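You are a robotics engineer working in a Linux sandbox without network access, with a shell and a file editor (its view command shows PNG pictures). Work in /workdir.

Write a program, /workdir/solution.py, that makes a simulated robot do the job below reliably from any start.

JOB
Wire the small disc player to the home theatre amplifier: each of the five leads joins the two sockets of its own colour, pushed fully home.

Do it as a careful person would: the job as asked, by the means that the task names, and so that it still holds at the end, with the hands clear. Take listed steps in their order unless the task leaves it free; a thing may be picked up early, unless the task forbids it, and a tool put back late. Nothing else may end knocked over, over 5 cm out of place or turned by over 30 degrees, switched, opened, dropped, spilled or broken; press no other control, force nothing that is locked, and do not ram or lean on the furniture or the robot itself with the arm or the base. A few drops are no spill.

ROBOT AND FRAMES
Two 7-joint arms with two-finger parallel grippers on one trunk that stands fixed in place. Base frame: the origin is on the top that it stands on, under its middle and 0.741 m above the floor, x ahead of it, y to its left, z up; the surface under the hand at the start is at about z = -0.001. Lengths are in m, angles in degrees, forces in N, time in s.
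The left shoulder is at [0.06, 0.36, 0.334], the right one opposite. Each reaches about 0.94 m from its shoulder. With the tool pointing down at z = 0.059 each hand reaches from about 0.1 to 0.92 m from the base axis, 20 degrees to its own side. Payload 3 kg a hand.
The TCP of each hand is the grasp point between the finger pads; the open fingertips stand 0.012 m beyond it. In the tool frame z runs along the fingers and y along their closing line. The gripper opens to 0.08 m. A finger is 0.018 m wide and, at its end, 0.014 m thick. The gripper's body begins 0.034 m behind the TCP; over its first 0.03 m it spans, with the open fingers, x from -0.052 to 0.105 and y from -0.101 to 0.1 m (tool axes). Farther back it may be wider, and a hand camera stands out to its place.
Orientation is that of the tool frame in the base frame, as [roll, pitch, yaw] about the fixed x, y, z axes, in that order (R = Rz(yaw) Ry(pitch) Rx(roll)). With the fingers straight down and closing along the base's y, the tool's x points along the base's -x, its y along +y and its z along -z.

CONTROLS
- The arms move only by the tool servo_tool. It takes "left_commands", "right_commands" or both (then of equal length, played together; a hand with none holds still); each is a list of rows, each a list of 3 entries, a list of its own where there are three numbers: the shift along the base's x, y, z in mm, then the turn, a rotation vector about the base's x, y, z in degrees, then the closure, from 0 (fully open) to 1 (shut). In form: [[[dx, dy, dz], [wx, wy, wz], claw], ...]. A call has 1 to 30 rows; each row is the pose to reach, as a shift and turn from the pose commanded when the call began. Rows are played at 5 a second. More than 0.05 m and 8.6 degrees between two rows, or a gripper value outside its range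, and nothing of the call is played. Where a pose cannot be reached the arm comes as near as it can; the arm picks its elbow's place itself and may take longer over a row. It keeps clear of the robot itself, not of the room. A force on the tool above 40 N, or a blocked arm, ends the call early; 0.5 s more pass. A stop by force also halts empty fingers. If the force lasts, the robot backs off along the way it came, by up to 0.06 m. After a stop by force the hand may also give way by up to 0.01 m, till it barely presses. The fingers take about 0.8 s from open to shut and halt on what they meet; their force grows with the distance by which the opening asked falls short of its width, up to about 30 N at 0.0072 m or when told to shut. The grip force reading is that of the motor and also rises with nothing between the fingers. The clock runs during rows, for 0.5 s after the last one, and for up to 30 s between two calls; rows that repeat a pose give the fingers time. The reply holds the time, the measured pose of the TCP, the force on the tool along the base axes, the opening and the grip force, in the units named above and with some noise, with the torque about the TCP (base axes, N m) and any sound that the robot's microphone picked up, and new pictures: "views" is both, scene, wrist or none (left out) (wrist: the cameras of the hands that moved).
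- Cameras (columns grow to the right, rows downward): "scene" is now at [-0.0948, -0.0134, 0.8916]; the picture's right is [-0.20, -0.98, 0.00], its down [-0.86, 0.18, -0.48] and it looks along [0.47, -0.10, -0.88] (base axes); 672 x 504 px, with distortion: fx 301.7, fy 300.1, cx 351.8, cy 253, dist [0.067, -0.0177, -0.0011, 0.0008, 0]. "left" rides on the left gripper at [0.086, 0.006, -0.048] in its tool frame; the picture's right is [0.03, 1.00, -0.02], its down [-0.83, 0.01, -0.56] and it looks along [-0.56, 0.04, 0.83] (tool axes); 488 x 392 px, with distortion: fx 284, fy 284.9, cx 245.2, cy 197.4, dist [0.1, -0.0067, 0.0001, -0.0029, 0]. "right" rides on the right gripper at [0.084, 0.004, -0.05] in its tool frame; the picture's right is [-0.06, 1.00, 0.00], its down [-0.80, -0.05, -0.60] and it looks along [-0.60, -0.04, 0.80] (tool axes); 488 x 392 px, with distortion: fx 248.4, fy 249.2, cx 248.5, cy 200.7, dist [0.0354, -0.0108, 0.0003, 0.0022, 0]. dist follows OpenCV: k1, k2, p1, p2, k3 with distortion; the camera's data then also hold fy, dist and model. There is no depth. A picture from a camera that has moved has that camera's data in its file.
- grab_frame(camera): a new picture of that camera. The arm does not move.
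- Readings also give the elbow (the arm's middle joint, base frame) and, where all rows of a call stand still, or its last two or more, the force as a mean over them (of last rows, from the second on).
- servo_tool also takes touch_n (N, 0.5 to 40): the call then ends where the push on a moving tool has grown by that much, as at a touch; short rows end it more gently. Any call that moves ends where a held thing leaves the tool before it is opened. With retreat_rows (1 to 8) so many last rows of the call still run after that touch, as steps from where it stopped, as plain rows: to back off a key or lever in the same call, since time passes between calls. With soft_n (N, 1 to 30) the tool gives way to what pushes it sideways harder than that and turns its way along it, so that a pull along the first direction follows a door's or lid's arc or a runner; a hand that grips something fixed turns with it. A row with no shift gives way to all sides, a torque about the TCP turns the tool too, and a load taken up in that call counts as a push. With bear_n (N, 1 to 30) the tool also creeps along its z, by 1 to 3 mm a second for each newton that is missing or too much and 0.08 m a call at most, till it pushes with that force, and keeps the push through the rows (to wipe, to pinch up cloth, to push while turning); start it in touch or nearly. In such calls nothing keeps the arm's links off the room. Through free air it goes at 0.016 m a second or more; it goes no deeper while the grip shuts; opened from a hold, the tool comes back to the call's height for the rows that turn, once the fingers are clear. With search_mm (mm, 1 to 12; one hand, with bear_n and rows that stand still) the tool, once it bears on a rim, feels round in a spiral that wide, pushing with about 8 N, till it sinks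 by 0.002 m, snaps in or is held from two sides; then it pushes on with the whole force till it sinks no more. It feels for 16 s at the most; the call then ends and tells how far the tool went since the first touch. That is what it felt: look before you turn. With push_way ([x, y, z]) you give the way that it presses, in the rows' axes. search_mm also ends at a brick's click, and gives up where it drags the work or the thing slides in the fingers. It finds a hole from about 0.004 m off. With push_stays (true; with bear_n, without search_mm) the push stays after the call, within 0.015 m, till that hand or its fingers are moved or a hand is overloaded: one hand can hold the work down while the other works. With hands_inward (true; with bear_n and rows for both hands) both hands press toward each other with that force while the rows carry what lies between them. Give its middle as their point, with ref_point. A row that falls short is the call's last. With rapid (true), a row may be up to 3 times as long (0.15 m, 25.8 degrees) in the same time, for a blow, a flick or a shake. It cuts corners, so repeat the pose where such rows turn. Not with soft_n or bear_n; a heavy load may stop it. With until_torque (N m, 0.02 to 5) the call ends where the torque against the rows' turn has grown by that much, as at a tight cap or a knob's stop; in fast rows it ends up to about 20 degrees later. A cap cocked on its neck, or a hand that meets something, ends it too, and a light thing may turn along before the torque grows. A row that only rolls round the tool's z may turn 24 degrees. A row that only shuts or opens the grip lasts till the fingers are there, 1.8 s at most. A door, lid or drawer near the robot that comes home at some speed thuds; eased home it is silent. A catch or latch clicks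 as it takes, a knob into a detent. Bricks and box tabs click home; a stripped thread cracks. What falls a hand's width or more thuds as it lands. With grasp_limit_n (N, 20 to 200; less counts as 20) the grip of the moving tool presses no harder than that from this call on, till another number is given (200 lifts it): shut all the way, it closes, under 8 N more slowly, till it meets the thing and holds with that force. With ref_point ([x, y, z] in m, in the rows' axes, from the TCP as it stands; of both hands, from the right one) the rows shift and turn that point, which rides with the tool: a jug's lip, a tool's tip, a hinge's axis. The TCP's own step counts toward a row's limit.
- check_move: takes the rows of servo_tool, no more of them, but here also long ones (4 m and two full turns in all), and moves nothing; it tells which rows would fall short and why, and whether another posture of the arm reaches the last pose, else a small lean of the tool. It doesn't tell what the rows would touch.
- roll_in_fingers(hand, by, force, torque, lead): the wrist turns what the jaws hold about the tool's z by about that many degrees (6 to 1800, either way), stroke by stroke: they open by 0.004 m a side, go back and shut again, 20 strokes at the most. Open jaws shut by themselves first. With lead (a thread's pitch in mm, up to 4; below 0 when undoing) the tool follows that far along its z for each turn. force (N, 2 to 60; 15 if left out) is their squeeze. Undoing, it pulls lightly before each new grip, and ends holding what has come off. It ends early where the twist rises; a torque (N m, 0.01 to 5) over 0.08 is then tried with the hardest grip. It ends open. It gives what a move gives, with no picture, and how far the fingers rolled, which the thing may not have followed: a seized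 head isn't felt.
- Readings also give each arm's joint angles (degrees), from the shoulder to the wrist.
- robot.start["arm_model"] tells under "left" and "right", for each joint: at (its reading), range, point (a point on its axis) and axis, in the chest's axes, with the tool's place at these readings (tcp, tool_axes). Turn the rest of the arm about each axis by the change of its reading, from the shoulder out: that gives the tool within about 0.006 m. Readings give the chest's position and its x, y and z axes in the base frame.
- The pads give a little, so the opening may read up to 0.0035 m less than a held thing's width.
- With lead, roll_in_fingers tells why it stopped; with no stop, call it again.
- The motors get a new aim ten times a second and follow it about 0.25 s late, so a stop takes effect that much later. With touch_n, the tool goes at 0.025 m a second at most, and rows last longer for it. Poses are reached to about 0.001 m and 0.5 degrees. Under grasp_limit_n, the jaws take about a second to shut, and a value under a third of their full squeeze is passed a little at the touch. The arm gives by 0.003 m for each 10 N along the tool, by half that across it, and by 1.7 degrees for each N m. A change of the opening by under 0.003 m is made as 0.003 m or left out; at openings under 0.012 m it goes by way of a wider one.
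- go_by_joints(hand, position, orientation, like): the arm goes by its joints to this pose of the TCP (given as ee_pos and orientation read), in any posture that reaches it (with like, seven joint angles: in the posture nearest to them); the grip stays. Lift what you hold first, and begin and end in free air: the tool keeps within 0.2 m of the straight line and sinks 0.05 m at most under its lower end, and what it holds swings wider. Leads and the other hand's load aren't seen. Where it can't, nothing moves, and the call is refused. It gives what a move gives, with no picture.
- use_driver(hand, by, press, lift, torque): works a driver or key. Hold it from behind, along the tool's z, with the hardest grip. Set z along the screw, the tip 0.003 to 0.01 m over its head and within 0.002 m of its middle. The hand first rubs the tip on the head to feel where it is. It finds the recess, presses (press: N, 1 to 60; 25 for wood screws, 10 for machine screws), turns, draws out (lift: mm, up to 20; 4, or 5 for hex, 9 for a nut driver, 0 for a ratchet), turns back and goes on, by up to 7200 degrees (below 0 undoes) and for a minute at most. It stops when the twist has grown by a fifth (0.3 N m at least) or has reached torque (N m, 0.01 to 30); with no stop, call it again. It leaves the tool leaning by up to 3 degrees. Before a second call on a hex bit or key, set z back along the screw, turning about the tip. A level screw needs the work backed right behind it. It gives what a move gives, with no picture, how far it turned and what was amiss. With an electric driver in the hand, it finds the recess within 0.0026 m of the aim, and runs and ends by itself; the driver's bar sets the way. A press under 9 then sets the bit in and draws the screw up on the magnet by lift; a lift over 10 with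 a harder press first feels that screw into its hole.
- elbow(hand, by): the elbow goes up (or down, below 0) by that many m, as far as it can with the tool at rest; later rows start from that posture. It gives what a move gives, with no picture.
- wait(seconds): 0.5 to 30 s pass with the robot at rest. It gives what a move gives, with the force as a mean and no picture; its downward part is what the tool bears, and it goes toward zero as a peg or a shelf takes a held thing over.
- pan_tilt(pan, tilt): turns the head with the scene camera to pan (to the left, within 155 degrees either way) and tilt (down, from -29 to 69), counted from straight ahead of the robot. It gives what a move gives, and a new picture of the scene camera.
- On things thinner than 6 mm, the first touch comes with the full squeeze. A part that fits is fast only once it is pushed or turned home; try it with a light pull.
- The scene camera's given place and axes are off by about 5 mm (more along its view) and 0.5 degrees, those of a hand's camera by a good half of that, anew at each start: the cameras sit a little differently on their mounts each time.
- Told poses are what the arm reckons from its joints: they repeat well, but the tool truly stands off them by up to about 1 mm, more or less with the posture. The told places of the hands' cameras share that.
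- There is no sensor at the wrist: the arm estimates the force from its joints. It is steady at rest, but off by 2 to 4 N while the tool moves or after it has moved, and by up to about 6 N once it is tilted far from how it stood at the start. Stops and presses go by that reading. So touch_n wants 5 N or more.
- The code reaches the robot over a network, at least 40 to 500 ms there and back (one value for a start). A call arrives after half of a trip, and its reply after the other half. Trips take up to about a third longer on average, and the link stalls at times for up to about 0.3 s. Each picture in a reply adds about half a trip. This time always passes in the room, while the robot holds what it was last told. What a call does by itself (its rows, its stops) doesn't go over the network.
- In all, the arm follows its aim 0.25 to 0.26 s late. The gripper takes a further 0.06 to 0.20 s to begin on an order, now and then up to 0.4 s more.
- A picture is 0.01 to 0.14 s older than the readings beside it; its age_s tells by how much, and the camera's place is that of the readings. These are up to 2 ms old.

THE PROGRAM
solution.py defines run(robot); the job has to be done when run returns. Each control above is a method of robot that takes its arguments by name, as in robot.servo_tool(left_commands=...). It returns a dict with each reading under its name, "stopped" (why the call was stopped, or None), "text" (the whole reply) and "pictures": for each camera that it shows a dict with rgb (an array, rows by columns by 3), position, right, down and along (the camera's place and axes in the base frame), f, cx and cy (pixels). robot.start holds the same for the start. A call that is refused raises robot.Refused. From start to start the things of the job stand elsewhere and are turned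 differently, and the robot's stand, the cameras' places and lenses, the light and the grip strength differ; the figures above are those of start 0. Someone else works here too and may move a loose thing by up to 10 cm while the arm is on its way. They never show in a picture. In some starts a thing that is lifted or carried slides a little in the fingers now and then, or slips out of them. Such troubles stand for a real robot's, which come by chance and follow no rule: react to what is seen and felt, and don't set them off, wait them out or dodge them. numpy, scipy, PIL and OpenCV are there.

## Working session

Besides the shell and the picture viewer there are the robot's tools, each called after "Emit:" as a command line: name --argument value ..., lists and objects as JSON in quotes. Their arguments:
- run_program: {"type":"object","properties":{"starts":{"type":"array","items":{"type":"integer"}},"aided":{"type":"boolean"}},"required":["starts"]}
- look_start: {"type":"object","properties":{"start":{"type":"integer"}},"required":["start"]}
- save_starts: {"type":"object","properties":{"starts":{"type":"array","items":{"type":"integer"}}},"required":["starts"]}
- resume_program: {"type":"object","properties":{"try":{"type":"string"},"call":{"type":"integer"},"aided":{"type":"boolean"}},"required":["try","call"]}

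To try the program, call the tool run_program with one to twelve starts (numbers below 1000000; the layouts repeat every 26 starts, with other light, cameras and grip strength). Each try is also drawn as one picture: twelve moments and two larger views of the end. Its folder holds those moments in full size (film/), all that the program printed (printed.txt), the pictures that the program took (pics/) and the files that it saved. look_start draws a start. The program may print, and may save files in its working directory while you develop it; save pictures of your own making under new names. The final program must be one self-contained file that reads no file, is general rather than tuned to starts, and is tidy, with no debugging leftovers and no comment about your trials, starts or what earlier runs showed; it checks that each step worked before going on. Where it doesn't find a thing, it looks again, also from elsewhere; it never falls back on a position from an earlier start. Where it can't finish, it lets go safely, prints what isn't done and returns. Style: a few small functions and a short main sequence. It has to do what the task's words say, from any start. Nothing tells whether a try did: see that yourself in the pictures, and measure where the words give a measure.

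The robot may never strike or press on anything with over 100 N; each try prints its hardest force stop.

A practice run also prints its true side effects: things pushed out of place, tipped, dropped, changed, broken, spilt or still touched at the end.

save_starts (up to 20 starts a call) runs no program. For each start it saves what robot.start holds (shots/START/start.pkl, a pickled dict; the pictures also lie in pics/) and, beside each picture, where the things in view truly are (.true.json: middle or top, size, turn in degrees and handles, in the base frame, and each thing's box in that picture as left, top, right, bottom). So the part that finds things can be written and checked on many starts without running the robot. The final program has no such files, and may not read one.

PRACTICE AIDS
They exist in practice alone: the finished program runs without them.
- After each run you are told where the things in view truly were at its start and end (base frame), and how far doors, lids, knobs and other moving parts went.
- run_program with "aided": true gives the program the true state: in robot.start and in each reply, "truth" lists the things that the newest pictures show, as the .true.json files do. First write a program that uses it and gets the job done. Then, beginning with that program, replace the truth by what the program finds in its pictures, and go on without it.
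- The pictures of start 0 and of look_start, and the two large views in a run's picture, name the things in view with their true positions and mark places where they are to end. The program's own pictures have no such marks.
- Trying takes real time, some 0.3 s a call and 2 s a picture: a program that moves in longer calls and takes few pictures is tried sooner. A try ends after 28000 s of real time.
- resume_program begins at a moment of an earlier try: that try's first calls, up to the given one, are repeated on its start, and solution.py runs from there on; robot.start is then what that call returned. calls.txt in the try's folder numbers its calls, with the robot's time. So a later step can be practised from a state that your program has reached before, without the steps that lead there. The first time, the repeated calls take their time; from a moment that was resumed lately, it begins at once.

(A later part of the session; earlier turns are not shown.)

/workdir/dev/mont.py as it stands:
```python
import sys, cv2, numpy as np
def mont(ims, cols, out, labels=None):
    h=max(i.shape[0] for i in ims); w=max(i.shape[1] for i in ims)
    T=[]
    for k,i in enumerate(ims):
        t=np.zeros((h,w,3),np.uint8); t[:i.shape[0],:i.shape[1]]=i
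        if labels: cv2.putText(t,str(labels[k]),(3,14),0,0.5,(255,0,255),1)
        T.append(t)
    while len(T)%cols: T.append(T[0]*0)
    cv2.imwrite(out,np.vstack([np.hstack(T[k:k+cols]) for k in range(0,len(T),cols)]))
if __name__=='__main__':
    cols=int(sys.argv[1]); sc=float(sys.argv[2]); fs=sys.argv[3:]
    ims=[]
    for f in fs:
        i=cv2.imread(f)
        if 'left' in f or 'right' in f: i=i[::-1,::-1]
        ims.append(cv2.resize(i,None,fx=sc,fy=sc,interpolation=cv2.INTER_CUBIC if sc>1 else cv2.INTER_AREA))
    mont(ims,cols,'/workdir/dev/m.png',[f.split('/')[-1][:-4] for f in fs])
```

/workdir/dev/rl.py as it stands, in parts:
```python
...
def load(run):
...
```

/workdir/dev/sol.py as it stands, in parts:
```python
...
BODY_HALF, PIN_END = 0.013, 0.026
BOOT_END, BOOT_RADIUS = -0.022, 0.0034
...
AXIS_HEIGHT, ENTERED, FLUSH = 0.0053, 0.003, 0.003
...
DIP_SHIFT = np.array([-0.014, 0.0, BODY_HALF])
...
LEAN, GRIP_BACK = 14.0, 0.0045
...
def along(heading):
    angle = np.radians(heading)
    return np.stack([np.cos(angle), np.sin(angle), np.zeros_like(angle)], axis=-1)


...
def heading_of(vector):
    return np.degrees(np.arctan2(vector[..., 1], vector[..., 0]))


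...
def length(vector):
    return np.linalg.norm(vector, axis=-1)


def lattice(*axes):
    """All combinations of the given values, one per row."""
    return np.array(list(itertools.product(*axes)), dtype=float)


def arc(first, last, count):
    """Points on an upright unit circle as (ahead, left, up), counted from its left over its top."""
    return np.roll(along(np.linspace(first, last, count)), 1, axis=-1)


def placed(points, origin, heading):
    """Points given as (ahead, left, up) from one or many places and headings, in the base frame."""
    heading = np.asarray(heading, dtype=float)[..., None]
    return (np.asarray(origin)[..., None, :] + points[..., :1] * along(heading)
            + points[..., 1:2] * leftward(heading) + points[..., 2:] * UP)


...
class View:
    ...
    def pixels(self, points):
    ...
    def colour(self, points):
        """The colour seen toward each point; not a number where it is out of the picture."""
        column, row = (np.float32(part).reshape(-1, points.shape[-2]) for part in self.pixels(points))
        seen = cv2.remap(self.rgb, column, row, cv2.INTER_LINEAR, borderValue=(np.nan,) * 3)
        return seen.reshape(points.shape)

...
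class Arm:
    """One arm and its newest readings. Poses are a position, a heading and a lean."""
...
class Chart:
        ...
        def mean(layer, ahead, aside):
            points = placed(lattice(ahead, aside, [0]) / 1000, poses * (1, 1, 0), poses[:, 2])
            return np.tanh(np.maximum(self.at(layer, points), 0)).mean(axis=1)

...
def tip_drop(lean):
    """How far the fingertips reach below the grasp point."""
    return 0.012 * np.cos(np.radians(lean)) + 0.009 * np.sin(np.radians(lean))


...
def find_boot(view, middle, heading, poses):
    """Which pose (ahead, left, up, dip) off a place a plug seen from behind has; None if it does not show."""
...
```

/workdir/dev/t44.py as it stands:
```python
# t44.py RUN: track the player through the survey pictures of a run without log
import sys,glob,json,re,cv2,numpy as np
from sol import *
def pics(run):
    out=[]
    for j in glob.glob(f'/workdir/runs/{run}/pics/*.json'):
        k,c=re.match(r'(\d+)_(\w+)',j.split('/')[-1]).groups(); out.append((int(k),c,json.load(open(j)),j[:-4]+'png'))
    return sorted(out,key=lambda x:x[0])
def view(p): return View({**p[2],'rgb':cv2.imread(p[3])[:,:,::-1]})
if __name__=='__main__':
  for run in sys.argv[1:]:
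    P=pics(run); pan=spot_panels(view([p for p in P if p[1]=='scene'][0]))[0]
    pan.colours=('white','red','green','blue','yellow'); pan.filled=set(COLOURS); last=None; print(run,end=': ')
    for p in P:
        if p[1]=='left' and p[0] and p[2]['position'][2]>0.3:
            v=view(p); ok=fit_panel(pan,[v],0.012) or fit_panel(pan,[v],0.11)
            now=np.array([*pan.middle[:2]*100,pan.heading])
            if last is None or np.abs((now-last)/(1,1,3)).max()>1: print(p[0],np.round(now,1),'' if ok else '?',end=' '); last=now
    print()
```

```bash
cd /workdir/dev && cat > t47.py <<'E'
import sys,pickle,types
from t44 import *
from mont import mont
run,ref=sys.argv[1:3]
L=pickle.load(open(f'/workdir/runs/{ref}/log.pkl','rb')); st=L[0][2]
P=pics(run)
arms={}
for side in ('left','right'):
    p0=[p for p in P if p[1]==side and p[0]==0][0]
    s=dict(st); s['pictures']={side:{**p0[2],'rgb':cv2.imread(p0[3])[:,:,::-1]}}
    a=Arm(types.SimpleNamespace(start=s),side); v=view(p0)
    a.Rc=a.rotation.as_matrix().T@v.axes; a.pc=a.rotation.inv().apply(v.origin-a.position); arms[side]=a
    print(side,a.camera_offset)
def posed(p):
    a=arms[p[1]]; v=view(p); a.rotation=Rotation.from_matrix(v.axes@a.Rc.T); a.position=v.origin-a.rotation.apply(a.pc)
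    _, across, fingers = a.rotation.as_matrix().T
    a.heading=heading_of(across)-90; a.lean=np.degrees(np.arcsin(fingers@along(a.heading)))
    v.origin=v.origin+a.rotation.apply(a.camera_offset); return a,v
if __name__=='__main__':
  ims=[];lab=[]
  for k in map(int,sys.argv[3].split(',')):
    p=[p for p in P if p[0]>=k and p[1]!='scene'][0]; a,v=posed(p)
    usual = np.array([GRIP_BACK, 0, AXIS_HEIGHT - tip_drop(LEAN)])
    poses = lattice([0], np.linspace(-0.0015, 0.0015, 11), [0], np.arange(-14, 60, 0.5))
    poses[:, :3] += np.outer(np.sin(np.radians(poses[:, 3])), DIP_SHIFT)
    mid=placed(usual[None], a.position, a.heading)[0]
    pose = find_boot(v, mid, a.heading, poses)
    print(p[0],p[1],a.position.round(4),round(a.heading,1),round(a.lean,1),pose,find_boot.score)
    im=cv2.imread(p[3]); Z=6; c,r=v.pixels(mid[None]); c0,r0=int(c[0])-40,int(r[0])-50
    im=cv2.resize(im[r0:r0+130,c0:c0+80],None,fx=Z,fy=Z,interpolation=cv2.INTER_CUBIC)
    for ah,rad in ((PIN_END,0.0016),(BODY_HALF,0.0053),(-BODY_HALF,0.0053),(-BODY_HALF,BOOT_RADIUS),(BOOT_END,BOOT_RADIUS)):
        pts=placed(rad*arc(0,180,13)+(ah,0,0),mid,a.heading); c,r=v.pixels(pts)
        for x,y in zip(c,r): cv2.circle(im,(int((x-c0+.5)*Z),int((y-r0+.5)*Z)),1,(255,0,255),-1)
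    ims.append(im); lab.append(str(p[0])+p[1][0])
  mont(ims,len(ims),'m.png',lab)
E
python3 - <<'E'
from t44 import *
P=pics('052_start156')
print([(p[0],p[1][0],round(p[2]['position'][2],2)) for p in P if p[0]>1480 and p[2]['position'][2]<0.15])
print([(p[0],p[1][0],round(p[2]['position'][2],2)) for p in P if p[0]<700 and p[2]['position'][2]<0.15])
print([(p[0],p[1][0],round(p[2]['position'][2],2)) for p in P if 1060<p[0]<1160 and p[2]['position'][2]<0.15])
E
python3 t47.py 052_start156 053_start156 689,998,1165
```

```text
[(1482, 'r', 0.14), (1521, 'r', 0.14), (1523, 'r', 0.14), (1533, 'r', 0.14), (1535, 'r', 0.14), (1544, 'r', 0.14), (1546, 'r', 0.14), (1555, 'r', 0.14), (1557, 'r', 0.14), (1566, 'r', 0.14), (1568, 'r', 0.14), (1577, 'r', 0.14), (1579, 'r', 0.14), (1588, 'r', 0.14), (1590, 'r', 0.14), (1599, 'r', 0.14), (1601, 'r', 0.14), (1641, 'r', 0.14), (1643, 'r', 0.14), (1650, 'r', 0.07), (1700, 'l', 0.09), (1709, 'l', 0.11), (1725, 'l', 0.15), (1735, 'l', 0.13), (1737, 'l', 0.13), (1744, 'l', 0.07)]
[(32, 'l', 0.15), (44, 'l', 0.14), (46, 'l', 0.14), (61, 'l', 0.07), (92, 'l', 0.15), (103, 'l', 0.13), (105, 'l', 0.13), (114, 'l', 0.07), (151, 'r', 0.09), (161, 'r', 0.11), (189, 'r', 0.14), (191, 'r', 0.14), (203, 'r', 0.07), (237, 'l', 0.09), (246, 'l', 0.11), (274, 'l', 0.13), (276, 'l', 0.13), (283, 'l', 0.07), (313, 'l', 0.09), (322, 'l', 0.11), (349, 'r', 0.14), (351, 'r', 0.14), (386, 'r', 0.14), (388, 'r', 0.14), (396, 'r', 0.07), (425, 'l', 0.09), (434, 'l', 0.11), (450, 'l', 0.15), (461, 'l', 0.13), (463, 'l', 0.14), (470, 'l', 0.07), (512, 'l', 0.09), (520, 'l', 0.11), (544, 'l', 0.09), (553, 'l', 0.11), (580, 'l', 0.13), (582, 'l', 0.13), (616, 'l', 0.14), (618, 'l', 0.14), (650, 'r', 0.09), (658, 'r', 0.11), (687, 'l', 0.14), (689, 'l', 0.14), (698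, 'l', 0.13)]
[(1063, 'r', 0.14), (1065, 'r', 0.14), (1074, 'r', 0.14), (1076, 'r', 0.14), (1116, 'r', 0.14), (1118, 'r', 0.14), (1127, 'r', 0.07)]
left [ 0.001075  -0.0002    -0.0007625]
right [ 0.0006125  0.0034125 -0.0033   ]
689 left [0.416  0.0982 0.1096] -1.8 14.0 [ 3.66477276e-04  0.00000000e+00 -3.40300328e-04 -1.50000000e+00] 0.5519532
1007 right [0.4125 0.0599 0.1089] -2.5 14.1 [ 4.88592954e-04  0.00000000e+00 -4.53693457e-04 -2.00000000e+00] 0.6996158
1172 right [0.4154 0.0978 0.1087] -1.6 14.2 [ 4.88592954e-04  3.00000000e-04 -4.53693457e-04 -2.00000000e+00] 0.59335095
```

View /workdir/dev/m.png

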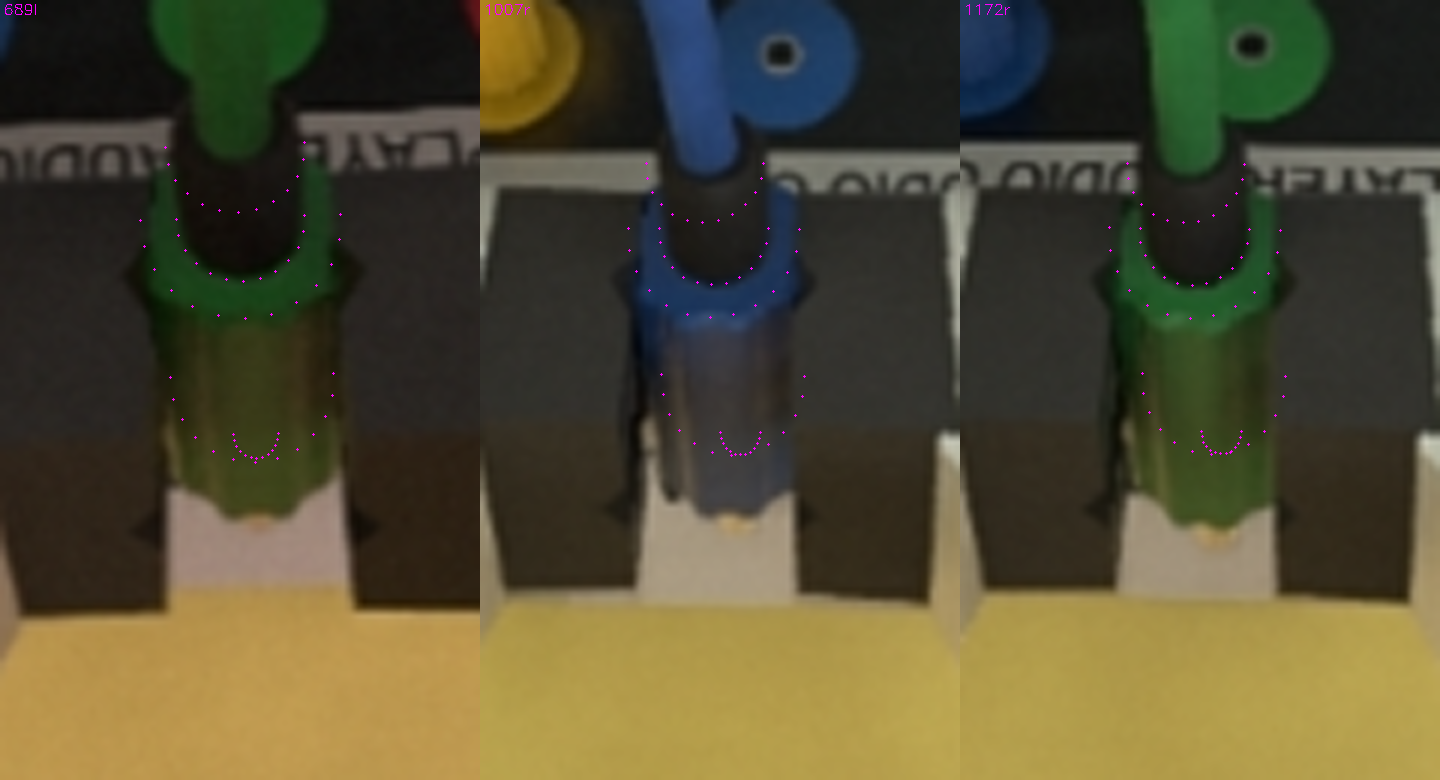

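```bash
cd /workdir/dev && sed -i 's/Z=6/Z=4/' t47.py && python3 t47.py 052_start156 053_start156 105,689,191,1118,1643,1601
```

```text
left [ 0.001075  -0.0002    -0.0007625]
right [ 0.0006125  0.0034125 -0.0033   ]
105 left [0.4087 0.0236 0.1083] -1.8 14.1 [ 1.22171497e-04  0.00000000e+00 -1.13444961e-04 -5.00000000e-01] 1.1484302
689 left [0.416  0.0982 0.1096] -1.8 14.0 [ 3.66477276e-04  0.00000000e+00 -3.40300328e-04 -1.50000000e+00] 0.5519532
191 right [0.4146 0.1706 0.1096] -0.9 13.9 [-7.32703387e-04  3.00000000e-04  6.80367431e-04  3.00000000e+00] 1.2868682
1118 right [0.4148 0.0612 0.1091] -1.8 13.9 [-8.54679553e-04  3.00000000e-04  7.93631014e-04  3.50000000e+00] 0.922225
1643 right [0.4152 0.0986 0.1089] -1.9 13.7 [ 1.22171497e-04  3.00000000e-04 -1.13444961e-04 -5.00000000e-01] 0.85823464
1601 right [0.4153 0.0991 0.1088] -2.6 14.0 [ 7.32703387e-04  0.00000000e+00 -6.80367431e-04 -3.00000000e+00] 0.69275117
```

View /workdir/dev/m.png

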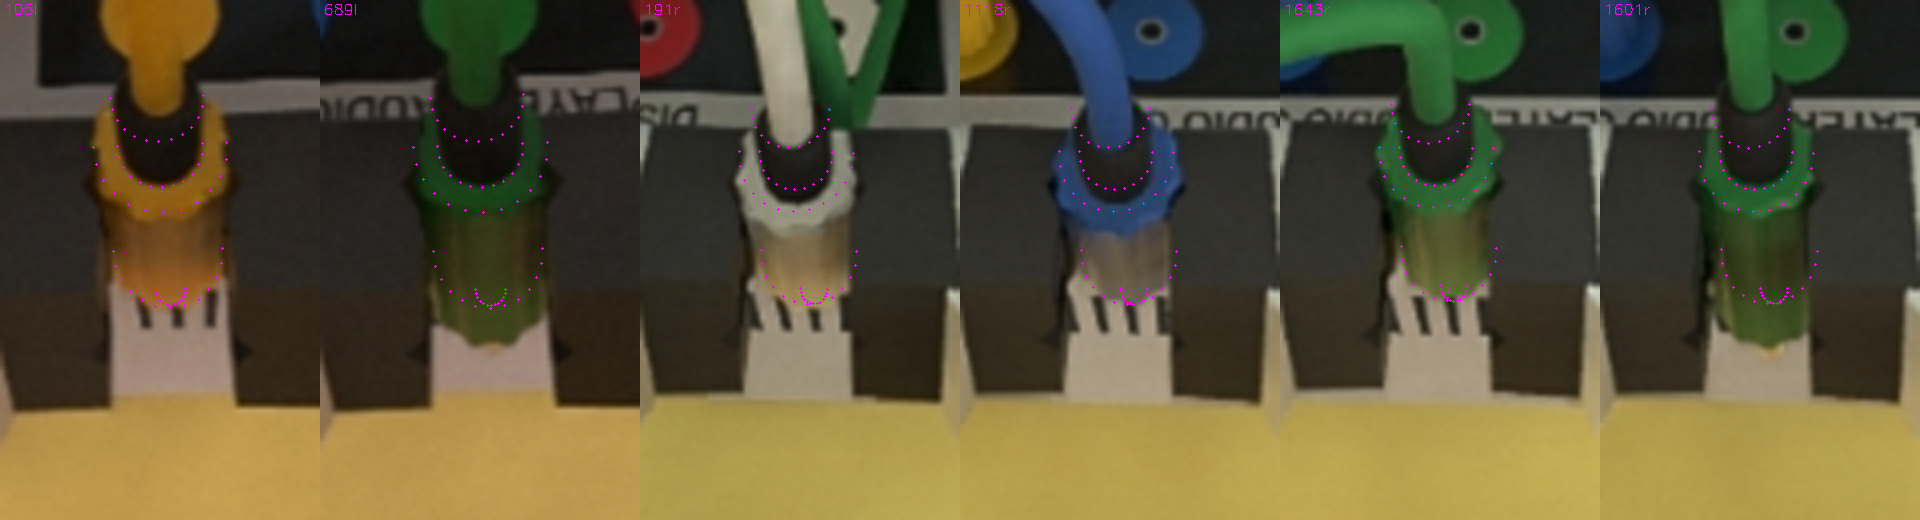

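```bash
cd /workdir/dev && ls; cat t10.py | head -50; ls -d ../runs/*/log.pkl | wc -l; cat lg.py 2>/dev/null | head -40
```

```text
A.npy
allp.sh
base.py
build.sh
cam.py
dbg.py
dbg2.py
ed.py
final_052.py
fing.pkl
fresh.py
ft.py
held.pkl
ih.py
jq.py
lay.py
ledge.pkl
lg.sh
m.png
m0.png
m1.png
m2.png
mkres.py
mont.py
ph.py
pl.py
pr.py
pu.py
pv.py
res.py
res107.py
res117.py
rl.py
sc.sh
sm.sh
sol.py
src
src_031
src_032
src_034
src_035
src_044
src_046
src_051
st.py
sv.py
t1.py
t10.py
t11.py
t12.py
t13.py
t14.py
t15.py
t16.py
t17.py
t18.py
t19.py
t2.py
t20.py
t21.py
t22.py
t23.py
t24.py
t25.py
t26.py
t27.py
t27b.py
t28.py
t29.py
t3.py
t30.py
t31.py
t32.py
t33.py
t34.py
t35.py
t36.py
t37.py
t38.py
t39.py
t4.py
t40.py
t41.py
t42.py
t43.py
t44.py
t45.py
t46.py
t47.py
t5.py
t6.py
t7.py
t8.py
t9.py
x1.py
x10.py
x11.py
x12.py
x13.py
x14.py
x15.py
x2.py
x3.py
x4.py
x5.py
x6.py
x7.py
x8.py
x9.py
# t10.py run k,k,..: redo the survey+plan offline for logged surveys, drawing cable points
import sys,rl,cv2,numpy as np,time
import sol; from sol import *
from mont import mont
sol.raise_hands=lambda b,*a:None
ims=[];lab=[]
for arg in sys.argv[1:]:
  run,ks=arg.split(':'); L=rl.load(run); rob=rl.Fake(L); b=Bench(rob)
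  notes=[(k,x[3]) for k,x in enumerate(L) if x[0]=='note']
  G=[];prev=-99
  for k,x in enumerate(L):
    if x[0]=='grab_frame' and 'survey' in x[3]:
        if k-prev>5 or len(G[-1])==6: G.append([])
        G[-1].append(k); prev=k
  for cyc in map(int,ks.split(',')):
    g=G[cyc]; k=g[1]
    N=next((x for j,x in notes if k<j<g[-1]+3),None)
    if N is None:
        N=[x for j,x in notes if j<k][-1]; f=N['panels'][0]['filled']|N['panels'][1]['filled']
        for p in N['panels']: p['filled']=f
    b.panels=[Panel(**p) for p in N['panels']]; b.top=N['top']; b.tried={c:[] for c in COLOURS}
    for a,kk in zip(b.arms,(g[::2],g[1::2])):
        def look(a=a,kk=[kk[0]]+kk+kk[-1:]*3): rob.k=kk.pop(0)-2; return Arm.look(a)
        a.look=look
    V=[a.look() for a in b.arms]
    t=time.time(); survey(b); t1=time.time(); st=next_step(b); t2=time.time()
    if st is None: print(run,cyc,'NO STEP'); continue
    st[2].arm.position=st[2].spot; st[2].arm.heading=st[2].arm.unwound(st[2].spot,st[2].heading); k=cyc
    cell=0.0014; c=b.point(0,0,AXIS_HEIGHT); A=np.arange(0.02,-0.34,-cell); B=np.arange(0.37,-0.37,-cell)
    g=placed(lattice(A,B,[0]),c,b.heading).reshape(len(A),len(B),3)
    i=[np.nan_to_num(v.colour(g)) for v in V]; i[0][:,len(B)//2:]=i[1][:,len(B)//2:]; im=np.ascontiguousarray((i[0]*0.7).astype(np.uint8)[:,:,::-1])
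    px=lambda P:np.round(np.stack([(0.37-(P-c)@leftward(b.heading))/cell,(0.02-(P-c)@along(b.heading))/cell],-1)).astype(np.int32)
    for col,bgr in zip(COLOURS,((0,0,255),(0,255,0),(255,120,0),(0,255,255),(255,255,255))):
      for x,y in px(b.cables[col]):
        if 0<=y<im.shape[0] and 0<=x<im.shape[1]: im[y:y+2,x:x+2]=bgr
    for p in b.plugs:
        cv2.polylines(im,[px(p.cable)],False,(0,0,0),1)
        cv2.putText(im,"PA"[destination(b,p) is b.panels[1]],tuple(map(int,px(p.middle+0.03*along(p.heading)))),0,0.4,(255,255,255)); gr=min(possible_grips(b,p,destination(b,p)),key=lambda g:g.cost,default=None)
        if gr is None: continue
        w=gr.opening/2+0.012
        cv2.polylines(im,[px(placed(np.array([[-.008,-w,0],[.01,-w,0],[.01,w,0],[-.008,w,0]]),gr.spot,gr.heading))],True,(255,255,0) if gr.cost<5.5 else (255,0,255),1+(p is st[0]))
        gr=st[2]
        if (gr.slack or gr.halfway) and p is st[0]:
            s,h=free_place(b,p,st[1],gr); cv2.arrowedLine(im,tuple(map(int,px(s))),tuple(map(int,px(s+min(gr.slack,MOST_SLACK)*along(h)))),(0,128,255),2)
    ims.append(im); lab.append(f'{run[9:]}:{k}'); print(lab[-1],st[0].colour,round(st[2].cost,1),st[2].halfway,st[2].arm.side,st[2].about,'%.0f+%.0fs'%(t1-t,t2-t1),end=' | ')
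mont(ims,3,'m.png',lab)
128
```

```bash
cd /workdir/dev && cat rl.py; cat mkres.py; cat x6.py; grep -ln seat_in_fingers t*.py x*.py; nproc
```

```text
import pickle,glob,zlib,cv2,numpy as np
def load(run):
    run=run if '/' in run else '/workdir/runs/'+run
    L=pickle.load(open(run+'/log.pkl','rb')); M={}
    for f in glob.glob(run+'/pics/*.png'):
        i=np.ascontiguousarray(cv2.imread(f)[:,:,::-1]); M[zlib.crc32(i.tobytes())]=(i,f)
    for n,kw,r,st in L:
        if isinstance(r,dict):
            for c,p in r['pictures'].items(): p['rgb'],p['file']=M[p['crc']]
    return L
class Fake:
    """replays a logged try"""
    class Refused(Exception): pass
    def __init__(s,L): s.L=L; s.start=L[0][2]; s.k=0
    def __getattr__(s,name):
        def g(**kw):
            s.k+=1
            if s.k>=len(s.L) or s.L[s.k][0]!=name: raise SystemExit(f'replay diverged at {s.k} {name}')
            r=s.L[s.k][2]
            if isinstance(r,str): raise s.Refused(r)
            return r
        return g
# mkres.py run k(log index of the last call before a survey or pick): writes res.py with resumed(robot) -> bench
import sys,rl,numpy as np
from sol import *
run,k=sys.argv[1],int(sys.argv[2])
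L=rl.load(run); b=Bench(rl.Fake(L)); N=[x[3] for x in L[:k] if x[0]=='note'][-1] if sys.argv[3:] else [x[3] for x in L[k:] if x[0]=='note'][0]
print('call',k-sum(x[0]=='note' for x in L[:k]),'t',L[k][2].get('t'))
np.set_printoptions(precision=8,legacy='1.25')
open('res.py','w').write(f'''
from numpy import array
def resumed(robot):
    for side in ("left","right"):
        robot.start.setdefault("pictures",{{}})[side]=robot.grab_frame(camera=side)["pictures"][side]
    b=Bench(robot)
    for a,o in zip(b.arms,{[a.camera_offset for a in b.arms]!r}): a.camera_offset=o
    b.panels=[Panel(**p) for p in {[{**p,'home':set(p['filled'])} for p in N['panels']]!r}]; b.top={N['top']!r}
    return b
''')
def run(robot):
    global MOST_STEPS
    MOST_STEPS=4
    b=resumed(robot); wire(b)
t14.py
t17.py
2
```

```bash
cd /workdir/dev && cat > t48.py <<'E'
import sys,pickle,types,os
from t44 import *
D=[]
import glob
runs=sorted(r.split('/')[-1] for r in glob.glob('/workdir/runs/0*') if r.split('/')[-1][:3] in('044','046','051','052','053'))
for run in runs:
    P=pics(run); arms={}
    for side in ('left','right'):
        p0=[p for p in P if p[1]==side and p[0]==0][0]; v=view(p0)
        lg=f'/workdir/runs/{run}/log.pkl'; sp=f'/workdir/shots/{run[9:]}/start.pkl'
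        st=pickle.load(open(lg,'rb'))[0][2] if os.path.exists(lg) else pickle.load(open(sp,'rb'))
        s=dict(st); s['pictures']={side:{**p0[2],'rgb':cv2.imread(p0[3])[:,:,::-1]}}
        a=Arm(types.SimpleNamespace(start=s),side)
        a.Rc=a.rotation.as_matrix().T@v.axes; a.pc=a.rotation.inv().apply(v.origin-a.position); arms[side]=a
    H=[]
    for p,q in zip(P,P[1:]):
        if p[1]==q[1]!='scene' and q[0]-p[0]==2 and np.abs(np.subtract(p[2]['position'],q[2]['position'])).max()<0.002 and p[2]['position'][2]>0.11: H.append(q)
    for i,p in enumerate(H):
        a=arms[p[1]]; v=view(p); R=Rotation.from_matrix(v.axes@a.Rc.T); pos=v.origin-R.apply(a.pc)
        nxt=[q for q in P if q[0]>p[0]][:2]
        miss=i+1<len(H) and len(nxt)>1 and nxt[1] is H[i+1]
        first=not(D and D[-1]['run']==run and D[-1]['miss'])
        entered=nxt[0][2]['position'][2]<0.085 or False
        D.append(dict(run=run,k=p[0],p=p,pos=pos,heading=heading_of(R.as_matrix()[:,1])-90,corr=R.apply(a.camera_offset),miss=miss,first=first,entered=entered))
pickle.dump(D,open('inhand.pkl','wb')); print(len(D),sum(d['first'] for d in D),sum(d['first'] and d['miss'] for d in D))
E
echo ok
```

```text
ok
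```

Emit:
save_starts --starts '[154,155,156,157,159,160,163,165,167,169,171,177]'

```text
shots/154: start.pkl, pics/000_scene.true.json, pics/000_right.true.json, pics/000_left.true.json
shots/155: start.pkl, pics/000_scene.true.json, pics/000_right.true.json, pics/000_left.true.json
shots/156: start.pkl, pics/000_scene.true.json, pics/000_right.true.json, pics/000_left.true.json
shots/157: start.pkl, pics/000_scene.true.json, pics/000_right.true.json, pics/000_left.true.json
shots/159: start.pkl, pics/000_scene.true.json, pics/000_right.true.json, pics/000_left.true.json
shots/160: start.pkl, pics/000_scene.true.json, pics/000_right.true.json, pics/000_left.true.json
shots/163: start.pkl, pics/000_scene.true.json, pics/000_right.true.json, pics/000_left.true.json
shots/165: start.pkl, pics/000_scene.true.json, pics/000_right.true.json, pics/000_left.true.json
shots/167: start.pkl, pics/000_scene.true.json, pics/000_right.true.json, pics/000_left.true.json
shots/169: start.pkl, pics/000_scene.true.json, pics/000_right.true.json, pics/000_left.true.json
shots/171: start.pkl, pics/000_scene.true.json, pics/000_right.true.json, pics/000_left.true.json
shots/177: start.pkl, pics/000_scene.true.json, pics/000_right.true.json, pics/000_left.true.json
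```

```bash
cd /workdir/dev && python3 t48.py && cat > t49.py <<'E'
import pickle
from t44 import *
D=pickle.load(open('inhand.pkl','rb'))
usual = np.array([GRIP_BACK, 0, AXIS_HEIGHT - tip_drop(LEAN)])
A = lattice([0], np.linspace(-0.0015, 0.0015, 11), [0], np.arange(-14, 60, 0.5))
A[:, :3] += np.outer(np.sin(np.radians(A[:, 3])), DIP_SHIFT)
B = lattice(np.linspace(-0.004,0.003,29), np.linspace(-0.0012, 0.0012, 9), [0], np.arange(-24, 0.1, 1))
B[:,2]=-BODY_HALF*np.sin(np.radians(B[:,3]))
for d in D:
    v=view(d['p']); v.origin=v.origin+d['corr']; mid=placed(usual[None],d['pos'],d['heading'])[0]
    d['A']=find_boot(v,mid,d['heading'],A); d['qa']=find_boot.score
    d['B']=find_boot(v,mid,d['heading'],B); d['qb']=find_boot.score
pickle.dump(D,open('inhand.pkl','wb'))
for i,d in enumerate(D):
    if d['first'] and (d['miss'] or (d['B'] is not None and d['B'][3]<-4.5 and d['qb']>d['qa'])):
        n=0
        while D[i+n]['miss']: n+=1
        print(i,d['run'],d['k'],d['p'][1][0],'misses',n,'A',None if d['A'] is None else d['A'][3],'%.2f'%d['qa'],'B',None if d['B'] is None else (d['B'][3],round(d['B'][0]*1000,1)),'%.2f'%d['qb'])
E
python3 t49.py | sed 's/np.float64//g'
```

```text
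585 504 23
13 044_start119 389 l misses 0 A 0.5 1.00 B ((-6.0), (1.5)) 1.06
17 044_start119 794 r misses 0 A 1.5 0.66 B ((-6.0), (2.3)) 0.75
18 044_start119 836 r misses 0 A 0.0 0.78 B ((-6.0), (1.0)) 0.89
65 044_start124 652 l misses 7 A -0.5 0.64 B ((-5.0), (0.7)) 0.70
97 044_start127 220 l misses 1 A -1.0 1.19 B ((0.0), (-1.5)) 1.21
106 044_start128 95 r misses 0 A -0.5 1.32 B ((-5.0), (0.5)) 1.39
107 044_start128 144 r misses 0 A -5.0 1.39 B ((-6.0), (-3.3)) 1.45
108 044_start128 229 l misses 0 A 0.0 1.28 B ((-5.0), (1.0)) 1.33
110 044_start128 317 r misses 0 A -0.5 1.28 B ((-5.0), (0.5)) 1.35
112 044_start128 473 r misses 0 A 0.0 1.02 B ((-5.0), (1.0)) 1.09
116 044_start128 929 r misses 0 A -1.0 0.86 B ((-6.0), (0.0)) 0.98
119 044_start129 137 r misses 1 A 0.0 1.32 B ((-4.0), (0.7)) 1.37
122 044_start129 459 r misses 0 A -0.5 0.91 B ((-6.0), (0.7)) 1.00
126 044_start129 722 l misses 0 A 0.5 0.61 B ((-5.0), (1.7)) 0.68
134 046_start130 762 l misses 1 A 0.5 0.79 B ((-3.0), (0.7)) 0.81
148 046_start132 98 r misses 1 A -1.0 1.12 B ((-1.0), (-1.0)) 1.13
164 046_start133 606 r misses 0 A 1.5 0.66 B ((-12.0), (1.3)) 0.68
189 046_start136 331 l misses 2 A 1.0 1.12 B ((-4.0), (1.7)) 1.18
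192 046_start136 435 r misses 0 A 0.0 0.85 B ((-5.0), (1.0)) 0.90
197 046_start136 865 l misses 0 A 2.0 0.59 B ((-5.0), (2.8)) 0.66
270 051_start142 395 l misses 1 A -0.5 1.06 B ((0.0), (-0.3)) 1.06
293 051_start145 805 r misses 0 A 0.0 0.58 B ((-5.0), (1.0)) 0.64
295 051_start145 885 l misses 0 A -2.0 0.58 B ((-6.0), (-1.0)) 0.66
306 051_start146 753 l misses 0 A 0.5 0.58 B ((-5.0), (1.5)) 0.63
342 051_start150 650 l misses 6 A -2.0 0.58 B ((-6.0), (-1.0)) 0.64
355 051_start152 350 l misses 1 A -1.0 1.22 B ((-1.0), (-0.7)) 1.22
361 051_start152 749 l misses 1 A -1.0 0.72 B ((-4.0), (-0.5)) 0.75
378 052_start154 303 r misses 0 A 1.0 0.88 B ((-5.0), (1.7)) 0.95
380 052_start154 487 r misses 0 A 0.5 0.73 B ((-5.0), (1.5)) 0.79
381 052_start154 534 l misses 0 A -1.0 0.55 B ((-7.0), (0.0)) 0.63
382 052_start154 609 l misses 0 A 0.5 0.62 B ((-6.0), (1.7)) 0.70
383 052_start154 691 l misses 0 A 0.5 0.60 B ((-6.0), (1.7)) 0.66
388 052_start155 415 r misses 0 A 0.0 0.87 B ((-5.0), (1.0)) 0.94
400 052_start156 582 l misses 0 A None 0.42 B ((-24.0), (-3.0)) 0.42
401 052_start156 618 l misses 0 A None 0.37 B ((-23.0), (-3.0)) 0.46
402 052_start156 689 l misses 7 A -1.5 0.55 B ((-6.0), (-0.5)) 0.64
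410 052_start156 839 l misses 1 A -0.5 0.58 B ((-1.0), (-0.5)) 0.58
412 052_start156 925 r misses 0 A -6.0 0.79 B ((-10.0), (-4.0)) 0.91
413 052_start156 961 r misses 0 A -4.0 0.83 B ((-7.0), (-2.5)) 0.92
414 052_start156 996 r misses 7 A -1.5 0.73 B ((-8.0), (0.3)) 0.85
423 052_start156 1163 r misses 7 A -2.0 0.58 B ((-12.0), (0.5)) 0.82
431 052_start156 1284 r misses 7 A -2.0 0.65 B ((-10.0), (-0.3)) 0.82
439 052_start156 1404 r misses 7 A -1.5 0.62 B ((-10.0), (0.3)) 0.84
447 052_start156 1523 r misses 7 A -2.5 0.70 B ((-9.0), (-1.0)) 0.88
464 052_start157 534 l misses 1 A 1.0 0.82 B ((0.0), (1.3)) 0.82
472 052_start159 408 l misses 2 A 5.0 0.94 B ((-24.0), (3.0)) 0.54
475 052_start159 445 l misses 3 A 4.5 0.97 B ((-24.0), (3.0)) 0.65
484 052_start159 1096 r misses 0 A 0.0 0.69 B ((-5.0), (0.7)) 0.73
502 052_start163 751 r misses 0 A -3.5 0.76 B ((-7.0), (-2.5)) 0.83
503 052_start163 795 l misses 0 A 0.5 0.74 B ((-5.0), (1.0)) 0.77
514 052_start165 1020 l misses 7 A -3.5 0.67 B ((-13.0), (-0.5)) 0.93
529 052_start167 609 l misses 1 A 0.0 0.95 B ((0.0), (0.3)) 0.95
547 052_start171 305 r misses 0 A 0.0 1.03 B ((-5.0), (1.0)) 1.09
548 052_start171 415 l misses 0 A 1.0 0.80 B ((-5.0), (2.8)) 0.88
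552 052_start171 780 r misses 2 A 0.0 0.81 B ((-5.0), (0.7)) 0.89
584 053_start159 1053 r misses 0 A 1.5 0.53 B ((-9.0), (1.7)) 0.59
```

```bash
cd /workdir/dev && cat > t50.py <<'E'
import pickle,sys
from t44 import *
from mont import mont
D=pickle.load(open('inhand.pkl','rb'))
usual = np.array([GRIP_BACK, 0, AXIS_HEIGHT - tip_drop(LEAN)])
def strip(d):
    v=view(d['p']); v.origin=v.origin+d['corr']; mid=placed(usual[None],d['pos'],d['heading'])[0]
    U=np.arange(0.009,-0.00601,-0.000125); Y=np.arange(0.006,-0.00601,-0.000125)
    g=lattice([BODY_HALF],Y,U+AXIS_HEIGHT)
    return np.nan_to_num(v.colour(placed(g,mid,d['heading']).reshape(len(Y),len(U),3))).transpose(1,0,2)
if __name__=='__main__':
    I=[65,342,402,414,423,514,472,475,189,552,119,134,148,164,584,107]+[i for i in np.random.RandomState(1).permutation(len(D)) if D[i]['first'] and not D[i]['miss']][:80]
    ims=[]
    for i in I:
        im=np.ascontiguousarray(np.clip(255*(strip(D[i])/255)**0.7,0,255).astype(np.uint8)[:,:,::-1]); im[72,:8]=(255,0,255); ims.append(im)
    mont(ims,16,'m.png',[str(i) for i in I])
E
python3 t50.py
```

```text
(no output)
```

View /workdir/dev/m.png

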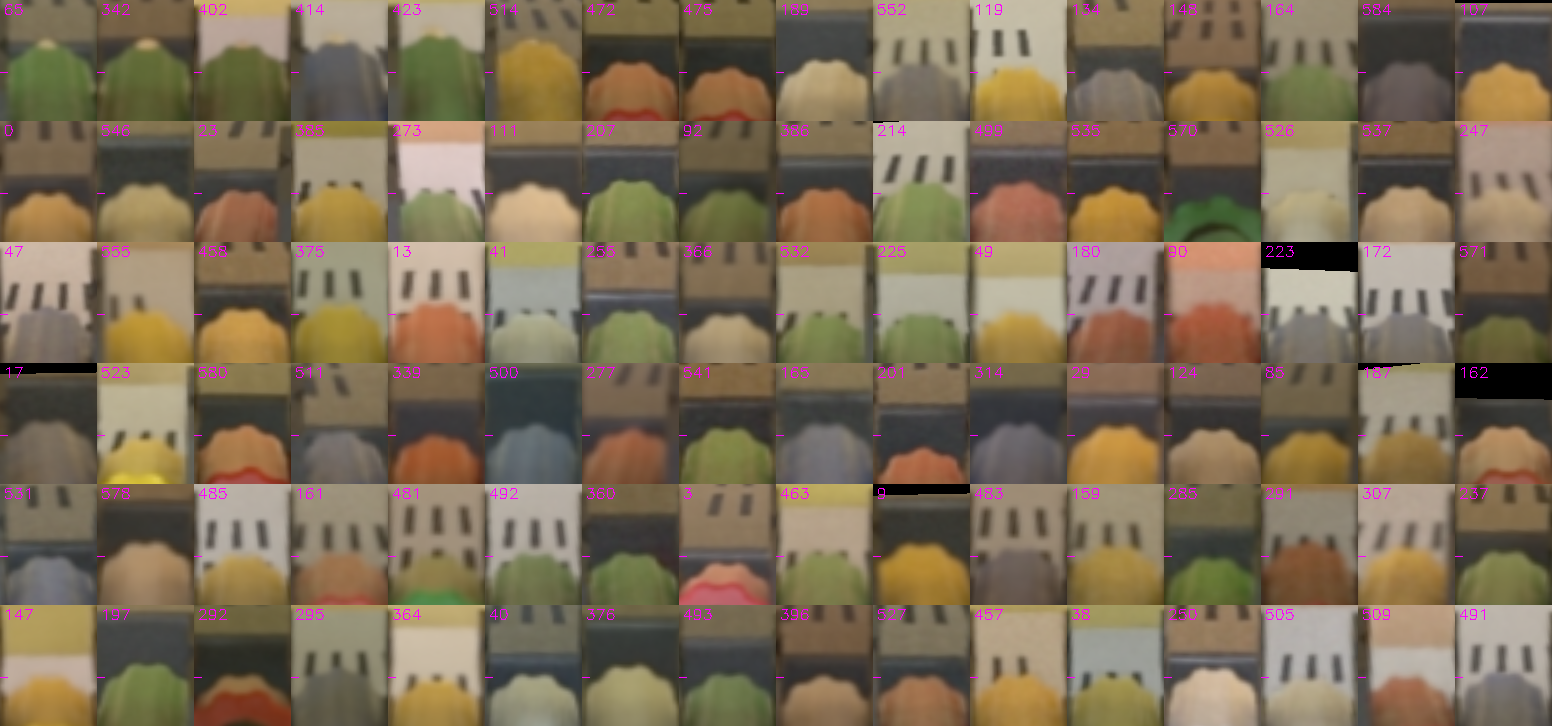

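```bash
cd /workdir/dev && cat > t51.py <<'E'
import pickle,sys
from t44 import *
D=pickle.load(open('inhand.pkl','rb'))
usual = np.array([GRIP_BACK, 0, AXIS_HEIGHT - tip_drop(LEAN)])
def nose_rise(view, middle, heading,mode):
    rims = lattice([BODY_HALF], np.linspace(-0.0008, 0.0008, 5), np.linspace(-0.003, 0.006, 46))
    inner, outer = (view.colour(placed(radius * arc(50, 130, 13), placed(rims, middle, heading), heading)) for radius in (0.0046, 0.0056))
    e=np.nan_to_num(length(inner-outer))
    s=[np.median(e,axis=1),np.log(e+5).mean(axis=1),np.percentile(e,25,axis=1),length(np.median(np.nan_to_num(inner-outer),axis=1))][mode]
    return rims[np.argmax(s),2]
for d in D:
    v=view(d['p']); v.origin=v.origin+d['corr']; mid=placed(usual[None],d['pos'],d['heading'])[0]
    d['r']=[1000*nose_rise(v,mid,d['heading'],m) for m in range(4)]
up=set()
for i in (65,342,402,414,423,431,439,447,514):
    up.add(i)
    while D[i]['miss']: i+=1; up.add(i)
ok=[i for i,d in enumerate(D) if i not in up and d['A'] is not None and -4<d['A'][3]<16]
for m in range(4):
    print('mode',m,'up',np.sort(np.round([D[i]['r'][m] for i in up],1))[[0,1,2,3,5,10,30,-1]],'ok pct',np.percentile([D[i]['r'][m] for i in ok],[1,5,25,50,75,95,99]).round(1))
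    print('   false',[(i,round(D[i]['r'][m],1),D[i]['A'][3]) for i in ok if D[i]['r'][m]>2.0])
print([(i,round(D[i]['r'][1],1),D[i]['A'][3]) for i in sorted(up)])
print('askew',[(i,round(d['r'][1],1),None if d['A'] is None else d['A'][3]) for i,d in enumerate(D) if i not in up and i not in ok])
E
python3 t51.py | sed 's/np.float64//g; s/[()]//g'
```

```text
mode 0 up [3.  3.  3.  3.2 3.2 3.2 4.2 4.8] ok pct [-1.8  0.   0.4  1.   1.6  5.1  6. ]
   false [8, 5.4, -1.5, 10, 5.2, 0.5, 11, 2.2, 1.0, 16, 2.2, 2.5, 19, 2.6, -0.5, 21, 2.8, 0.5, 24, 2.6, 0.0, 28, 2.2, 0.0, 33, 3.0, 1.0, 34, 2.8, 1.0, 37, 2.2, 1.0, 47, 4.2, 1.0, 58, 2.0, -1.0, 75, 2.4, 0.5, 82, 5.0, 1.5, 87, 5.4, 2.0, 101, 2.6, -1.0, 102, 2.4, -0.5, 112, 2.0, 0.0, 114, 2.6, 2.0, 116, 2.2, -1.0, 120, 5.2, 0.0, 123, 5.6, -0.5, 140, 4.8, -1.0, 147, 3.0, -0.5, 151, 3.4, 1.0, 159, 4.4, 0.5, 161, 4.4, 6.0, 164, 3.8, 1.5, 166, 4.2, -0.5, 167, 3.8, -1.0, 168, 3.4, -0.5, 172, 3.6, -1.0, 173, 3.2, -0.5, 178, 3.2, -0.5, 192, 2.4, 0.0, 196, 2.4, -0.5, 198, 4.0, -0.5, 203, 3.6, 5.5, 206, 3.4, 1.0, 207, 2.0, 1.5, 208, 5.4, 0.0, 211, 5.6, 0.5, 213, 5.4, 0.5, 214, 4.6, 1.5, 217, 4.0, 1.0, 220, 5.8, 0.0, 228, 3.6, 0.0, 230, 3.2, -0.5, 236, 4.6, -0.5, 240, 3.4, 0.5, 244, 2.6, -0.5, 258, 5.8, 2.5, 265, 5.8, 1.5, 278, 4.4, 1.0, 280, 6.0, -1.0, 289, 2.0, 0.0, 291, 2.0, 1.0, 295, 3.2, -2.0, 300, 3.2, -2.0, 307, 4.4, 0.5, 315, 5.6, 2.5, 327, 4.4, -1.0, 330, 4.4, -1.0, 337, 5.6, 2.0, 354, 2.8, -0.5, 357, 2.8, 0.5, 359, 2.6, 1.0, 363, 6.0, 7.0, 367, 6.0, -1.5, 375, 5.4, 1.0, 377, 6.0, 1.5, 380, 5.8, 0.5, 381, 3.0, -1.0, 383, 2.2, 0.5, 394, 2.2, -0.5, 398, 2.8, -0.5, 422, 3.2, 3.5, 467, 3.2, -0.5, 469, 5.6, 1.0, 470, 6.0, 0.0, 480, 5.8, 0.0, 485, 4.4, -0.5, 487, 4.8, 0.0, 495, 4.4, 0.5, 498, 4.4, 2.0, 501, 5.0, 0.5, 502, 4.4, -3.5, 504, 2.4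, -1.0, 505, 2.8, 0.0, 512, 3.2, 0.0, 526, 6.0, -1.0, 542, 3.0, 3.5, 544, 2.0, 1.5, 545, 4.0, 0.0, 549, 4.6, 1.5, 550, 2.0, 1.5, 551, 2.0, 1.0, 553, 4.0, 0.0, 554, 4.0, -0.5, 559, 3.8, -0.5, 562, 2.6, 0.5, 565, 2.0, -0.5, 572, 3.6, 1.0, 574, 2.8, -0.5, 576, 5.8, 1.0, 577, 5.6, 0.5, 578, 2.0, 1.0]
mode 1 up [3.  3.2 3.2 3.2 3.4 3.6 4.2 4.8] ok pct [-1.   0.   0.4  0.8  1.4  2.2  5.6]
   false [11, 2.0, 1.0, 12, 2.0, 1.0, 14, 2.0, 3.0, 16, 2.2, 2.5, 17, 2.0, 1.5, 27, 2.4, 0.5, 37, 2.8, 1.0, 114, 2.6, 2.0, 116, 2.2, -1.0, 123, 5.0, -0.5, 140, 5.0, -1.0, 151, 3.6, 1.0, 164, 4.2, 1.5, 166, 4.4, -0.5, 188, 2.4, 1.0, 196, 2.2, -0.5, 197, 2.0, 2.0, 217, 2.0, 1.0, 258, 6.0, 2.5, 265, 6.0, 1.5, 280, 6.0, -1.0, 289, 2.2, 0.0, 291, 2.8, 1.0, 295, 3.0, -2.0, 300, 3.4, -2.0, 313, 4.2, 0.5, 327, 4.4, -1.0, 354, 2.8, -0.5, 367, 6.0, -1.5, 380, 2.2, 0.5, 381, 2.8, -1.0, 487, 4.8, 0.0, 501, 4.8, 0.5, 526, 6.0, -1.0, 544, 2.0, 1.5, 577, 5.6, 0.5, 578, 2.0, 1.0]
mode 2 up [2.8 3.4 3.4 3.4 3.4 3.6 4.2 4.8] ok pct [-1.4 -0.2  0.4  0.8  1.2  2.   5.8]
   false [11, 2.0, 1.0, 12, 2.0, 1.0, 14, 2.0, 3.0, 16, 2.2, 2.5, 17, 2.0, 1.5, 27, 2.4, 0.5, 87, 5.8, 2.0, 123, 4.8, -0.5, 140, 5.0, -1.0, 151, 3.6, 1.0, 166, 3.6, -0.5, 188, 2.2, 1.0, 196, 2.0, -0.5, 220, 6.0, 0.0, 258, 6.0, 2.5, 265, 6.0, 1.5, 280, 6.0, -1.0, 291, 2.4, 1.0, 300, 2.6, -2.0, 327, 4.6, -1.0, 354, 2.6, -0.5, 367, 6.0, -1.5, 380, 2.2, 0.5, 381, 2.8, -1.0, 395, 2.0, 3.0, 505, 2.2, 0.0, 542, 2.4, 3.5, 544, 2.0, 1.5, 566, 3.0, 0.5, 578, 2.0, 1.0]
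mode 3 up [3.6 3.6 3.6 3.6 3.6 3.8 4.2 4.8] ok pct [-1.6 -0.1  0.4  0.8  1.4  4.3  5.8]
   false [8, 5.4, -1.5, 10, 5.2, 0.5, 11, 2.0, 1.0, 16, 2.0, 2.5, 19, 2.6, -0.5, 21, 2.8, 0.5, 34, 2.8, 1.0, 37, 2.8, 1.0, 82, 2.4, 1.5, 87, 5.4, 2.0, 101, 2.4, -1.0, 106, 2.4, -0.5, 112, 2.0, 0.0, 114, 2.6, 2.0, 116, 2.2, -1.0, 123, 5.6, -0.5, 140, 4.8, -1.0, 147, 3.0, -0.5, 151, 3.4, 1.0, 159, 4.8, 0.5, 161, 4.6, 6.0, 164, 4.2, 1.5, 166, 4.6, -0.5, 168, 3.2, -0.5, 178, 5.0, -0.5, 196, 2.2, -0.5, 198, 3.8, -0.5, 203, 3.8, 5.5, 208, 5.4, 0.0, 211, 5.6, 0.5, 217, 4.2, 1.0, 220, 5.8, 0.0, 240, 3.6, 0.5, 243, 4.0, 2.0, 258, 5.8, 2.5, 265, 5.8, 1.5, 278, 4.4, 1.0, 280, 6.0, -1.0, 289, 2.2, 0.0, 291, 2.6, 1.0, 295, 3.4, -2.0, 307, 4.4, 0.5, 313, 4.4, 0.5, 327, 4.2, -1.0, 337, 5.6, 2.0, 354, 2.8, -0.5, 357, 2.6, 0.5, 359, 2.8, 1.0, 367, 6.0, -1.5, 375, 6.0, 1.0, 380, 2.2, 0.5, 381, 3.0, -1.0, 383, 2.2, 0.5, 385, 2.2, 0.0, 398, 3.0, -0.5, 422, 3.2, 3.5, 457, 2.8, -0.5, 487, 4.6, 0.0, 498, 4.6, 2.0, 501, 4.8, 0.5, 526, 6.0, -1.0, 544, 2.0, 1.5, 545, 4.0, 0.0, 550, 2.0, 1.5, 551, 2.0, 1.0, 557, 3.2, 0.5, 559, 3.8, -0.5, 562, 2.4, 0.5, 568, 3.2, 0.0, 578, 2.0, 1.0]
[65, 3.4, -0.5, 66, 3.2, 0.0, 67, 3.4, -0.5, 68, 3.2, -0.5, 69, 3.4, -0.5, 70, 3.4, -0.5, 71, 3.4, -0.5, 72, 3.4, -1.0, 342, 4.0, -2.0, 343, 4.0, -2.0, 344, 4.0, -2.5, 345, 4.0, -2.5, 346, 4.2, -2.5, 347, 3.2, -2.5, 348, 3.0, -5.5, 402, 3.6, -1.5, 403, 3.6, -2.0, 404, 3.6, -2.0, 405, 3.6, -2.0, 406, 3.6, -2.0, 407, 3.8, -2.0, 408, 3.8, -2.5, 409, 3.6, -2.0, 414, 4.0, -1.5, 415, 4.2, -2.0, 416, 4.2, -1.5, 417, 4.2, -2.0, 418, 4.0, -2.0, 419, 4.2, -2.0, 420, 4.2, -2.0, 421, 4.2, -2.0, 423, 4.8, -2.0, 424, 4.8, -2.0, 425, 4.6, -1.5, 426, 4.8, -1.5, 427, 4.8, -1.5, 428, 4.8, -2.0, 429, 4.8, -2.0, 430, 4.8, -1.5, 431, 4.4, -2.0, 432, 4.4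, -2.0, 433, 4.4, -2.0, 434, 4.6, -2.0, 435, 4.6, -2.0, 436, 4.4, -2.0, 437, 4.6, -2.0, 438, 4.6, -2.0, 439, 4.8, -1.5, 440, 4.8, -1.5, 441, 4.8, -1.5, 442, 4.8, -1.5, 443, 4.8, -1.5, 444, 4.8, -1.5, 445, 4.8, -1.5, 446, 4.8, -2.0, 447, 4.6, -2.5, 448, 4.6, -2.5, 449, 4.2, -2.5, 450, 4.2, -2.5, 451, 4.2, -2.5, 452, 4.4, -2.5, 453, 4.4, -2.5, 454, 4.4, -3.0, 514, 4.2, -3.5, 515, 4.4, -3.0, 516, 4.4, -3.0, 517, 4.6, -3.0, 518, 4.4, -3.0, 519, 4.4, -3.0, 520, 4.4, -2.5, 521, 4.6, -3.0]
askew [15, -1.4, -8.0, 83, 1.2, -9.0, 86, 1.6, -10.0, 107, 1.0, -5.0, 109, 2.8, -9.0, 187, 0.8, -5.0, 201, -1.6, -4.0, 204, -3.0, 17.0, 252, -0.6, 22.5, 260, 0.4, -14.0, 294, 4.4, -14.0, 329, -0.2, -9.5, 397, 1.0, -4.5, 400, 3.6, None, 401, -1.0, None, 412, 3.6, -6.0, 413, 3.6, -4.0, 507, 1.8, 20.5, 570, 4.2, 17.5]
```

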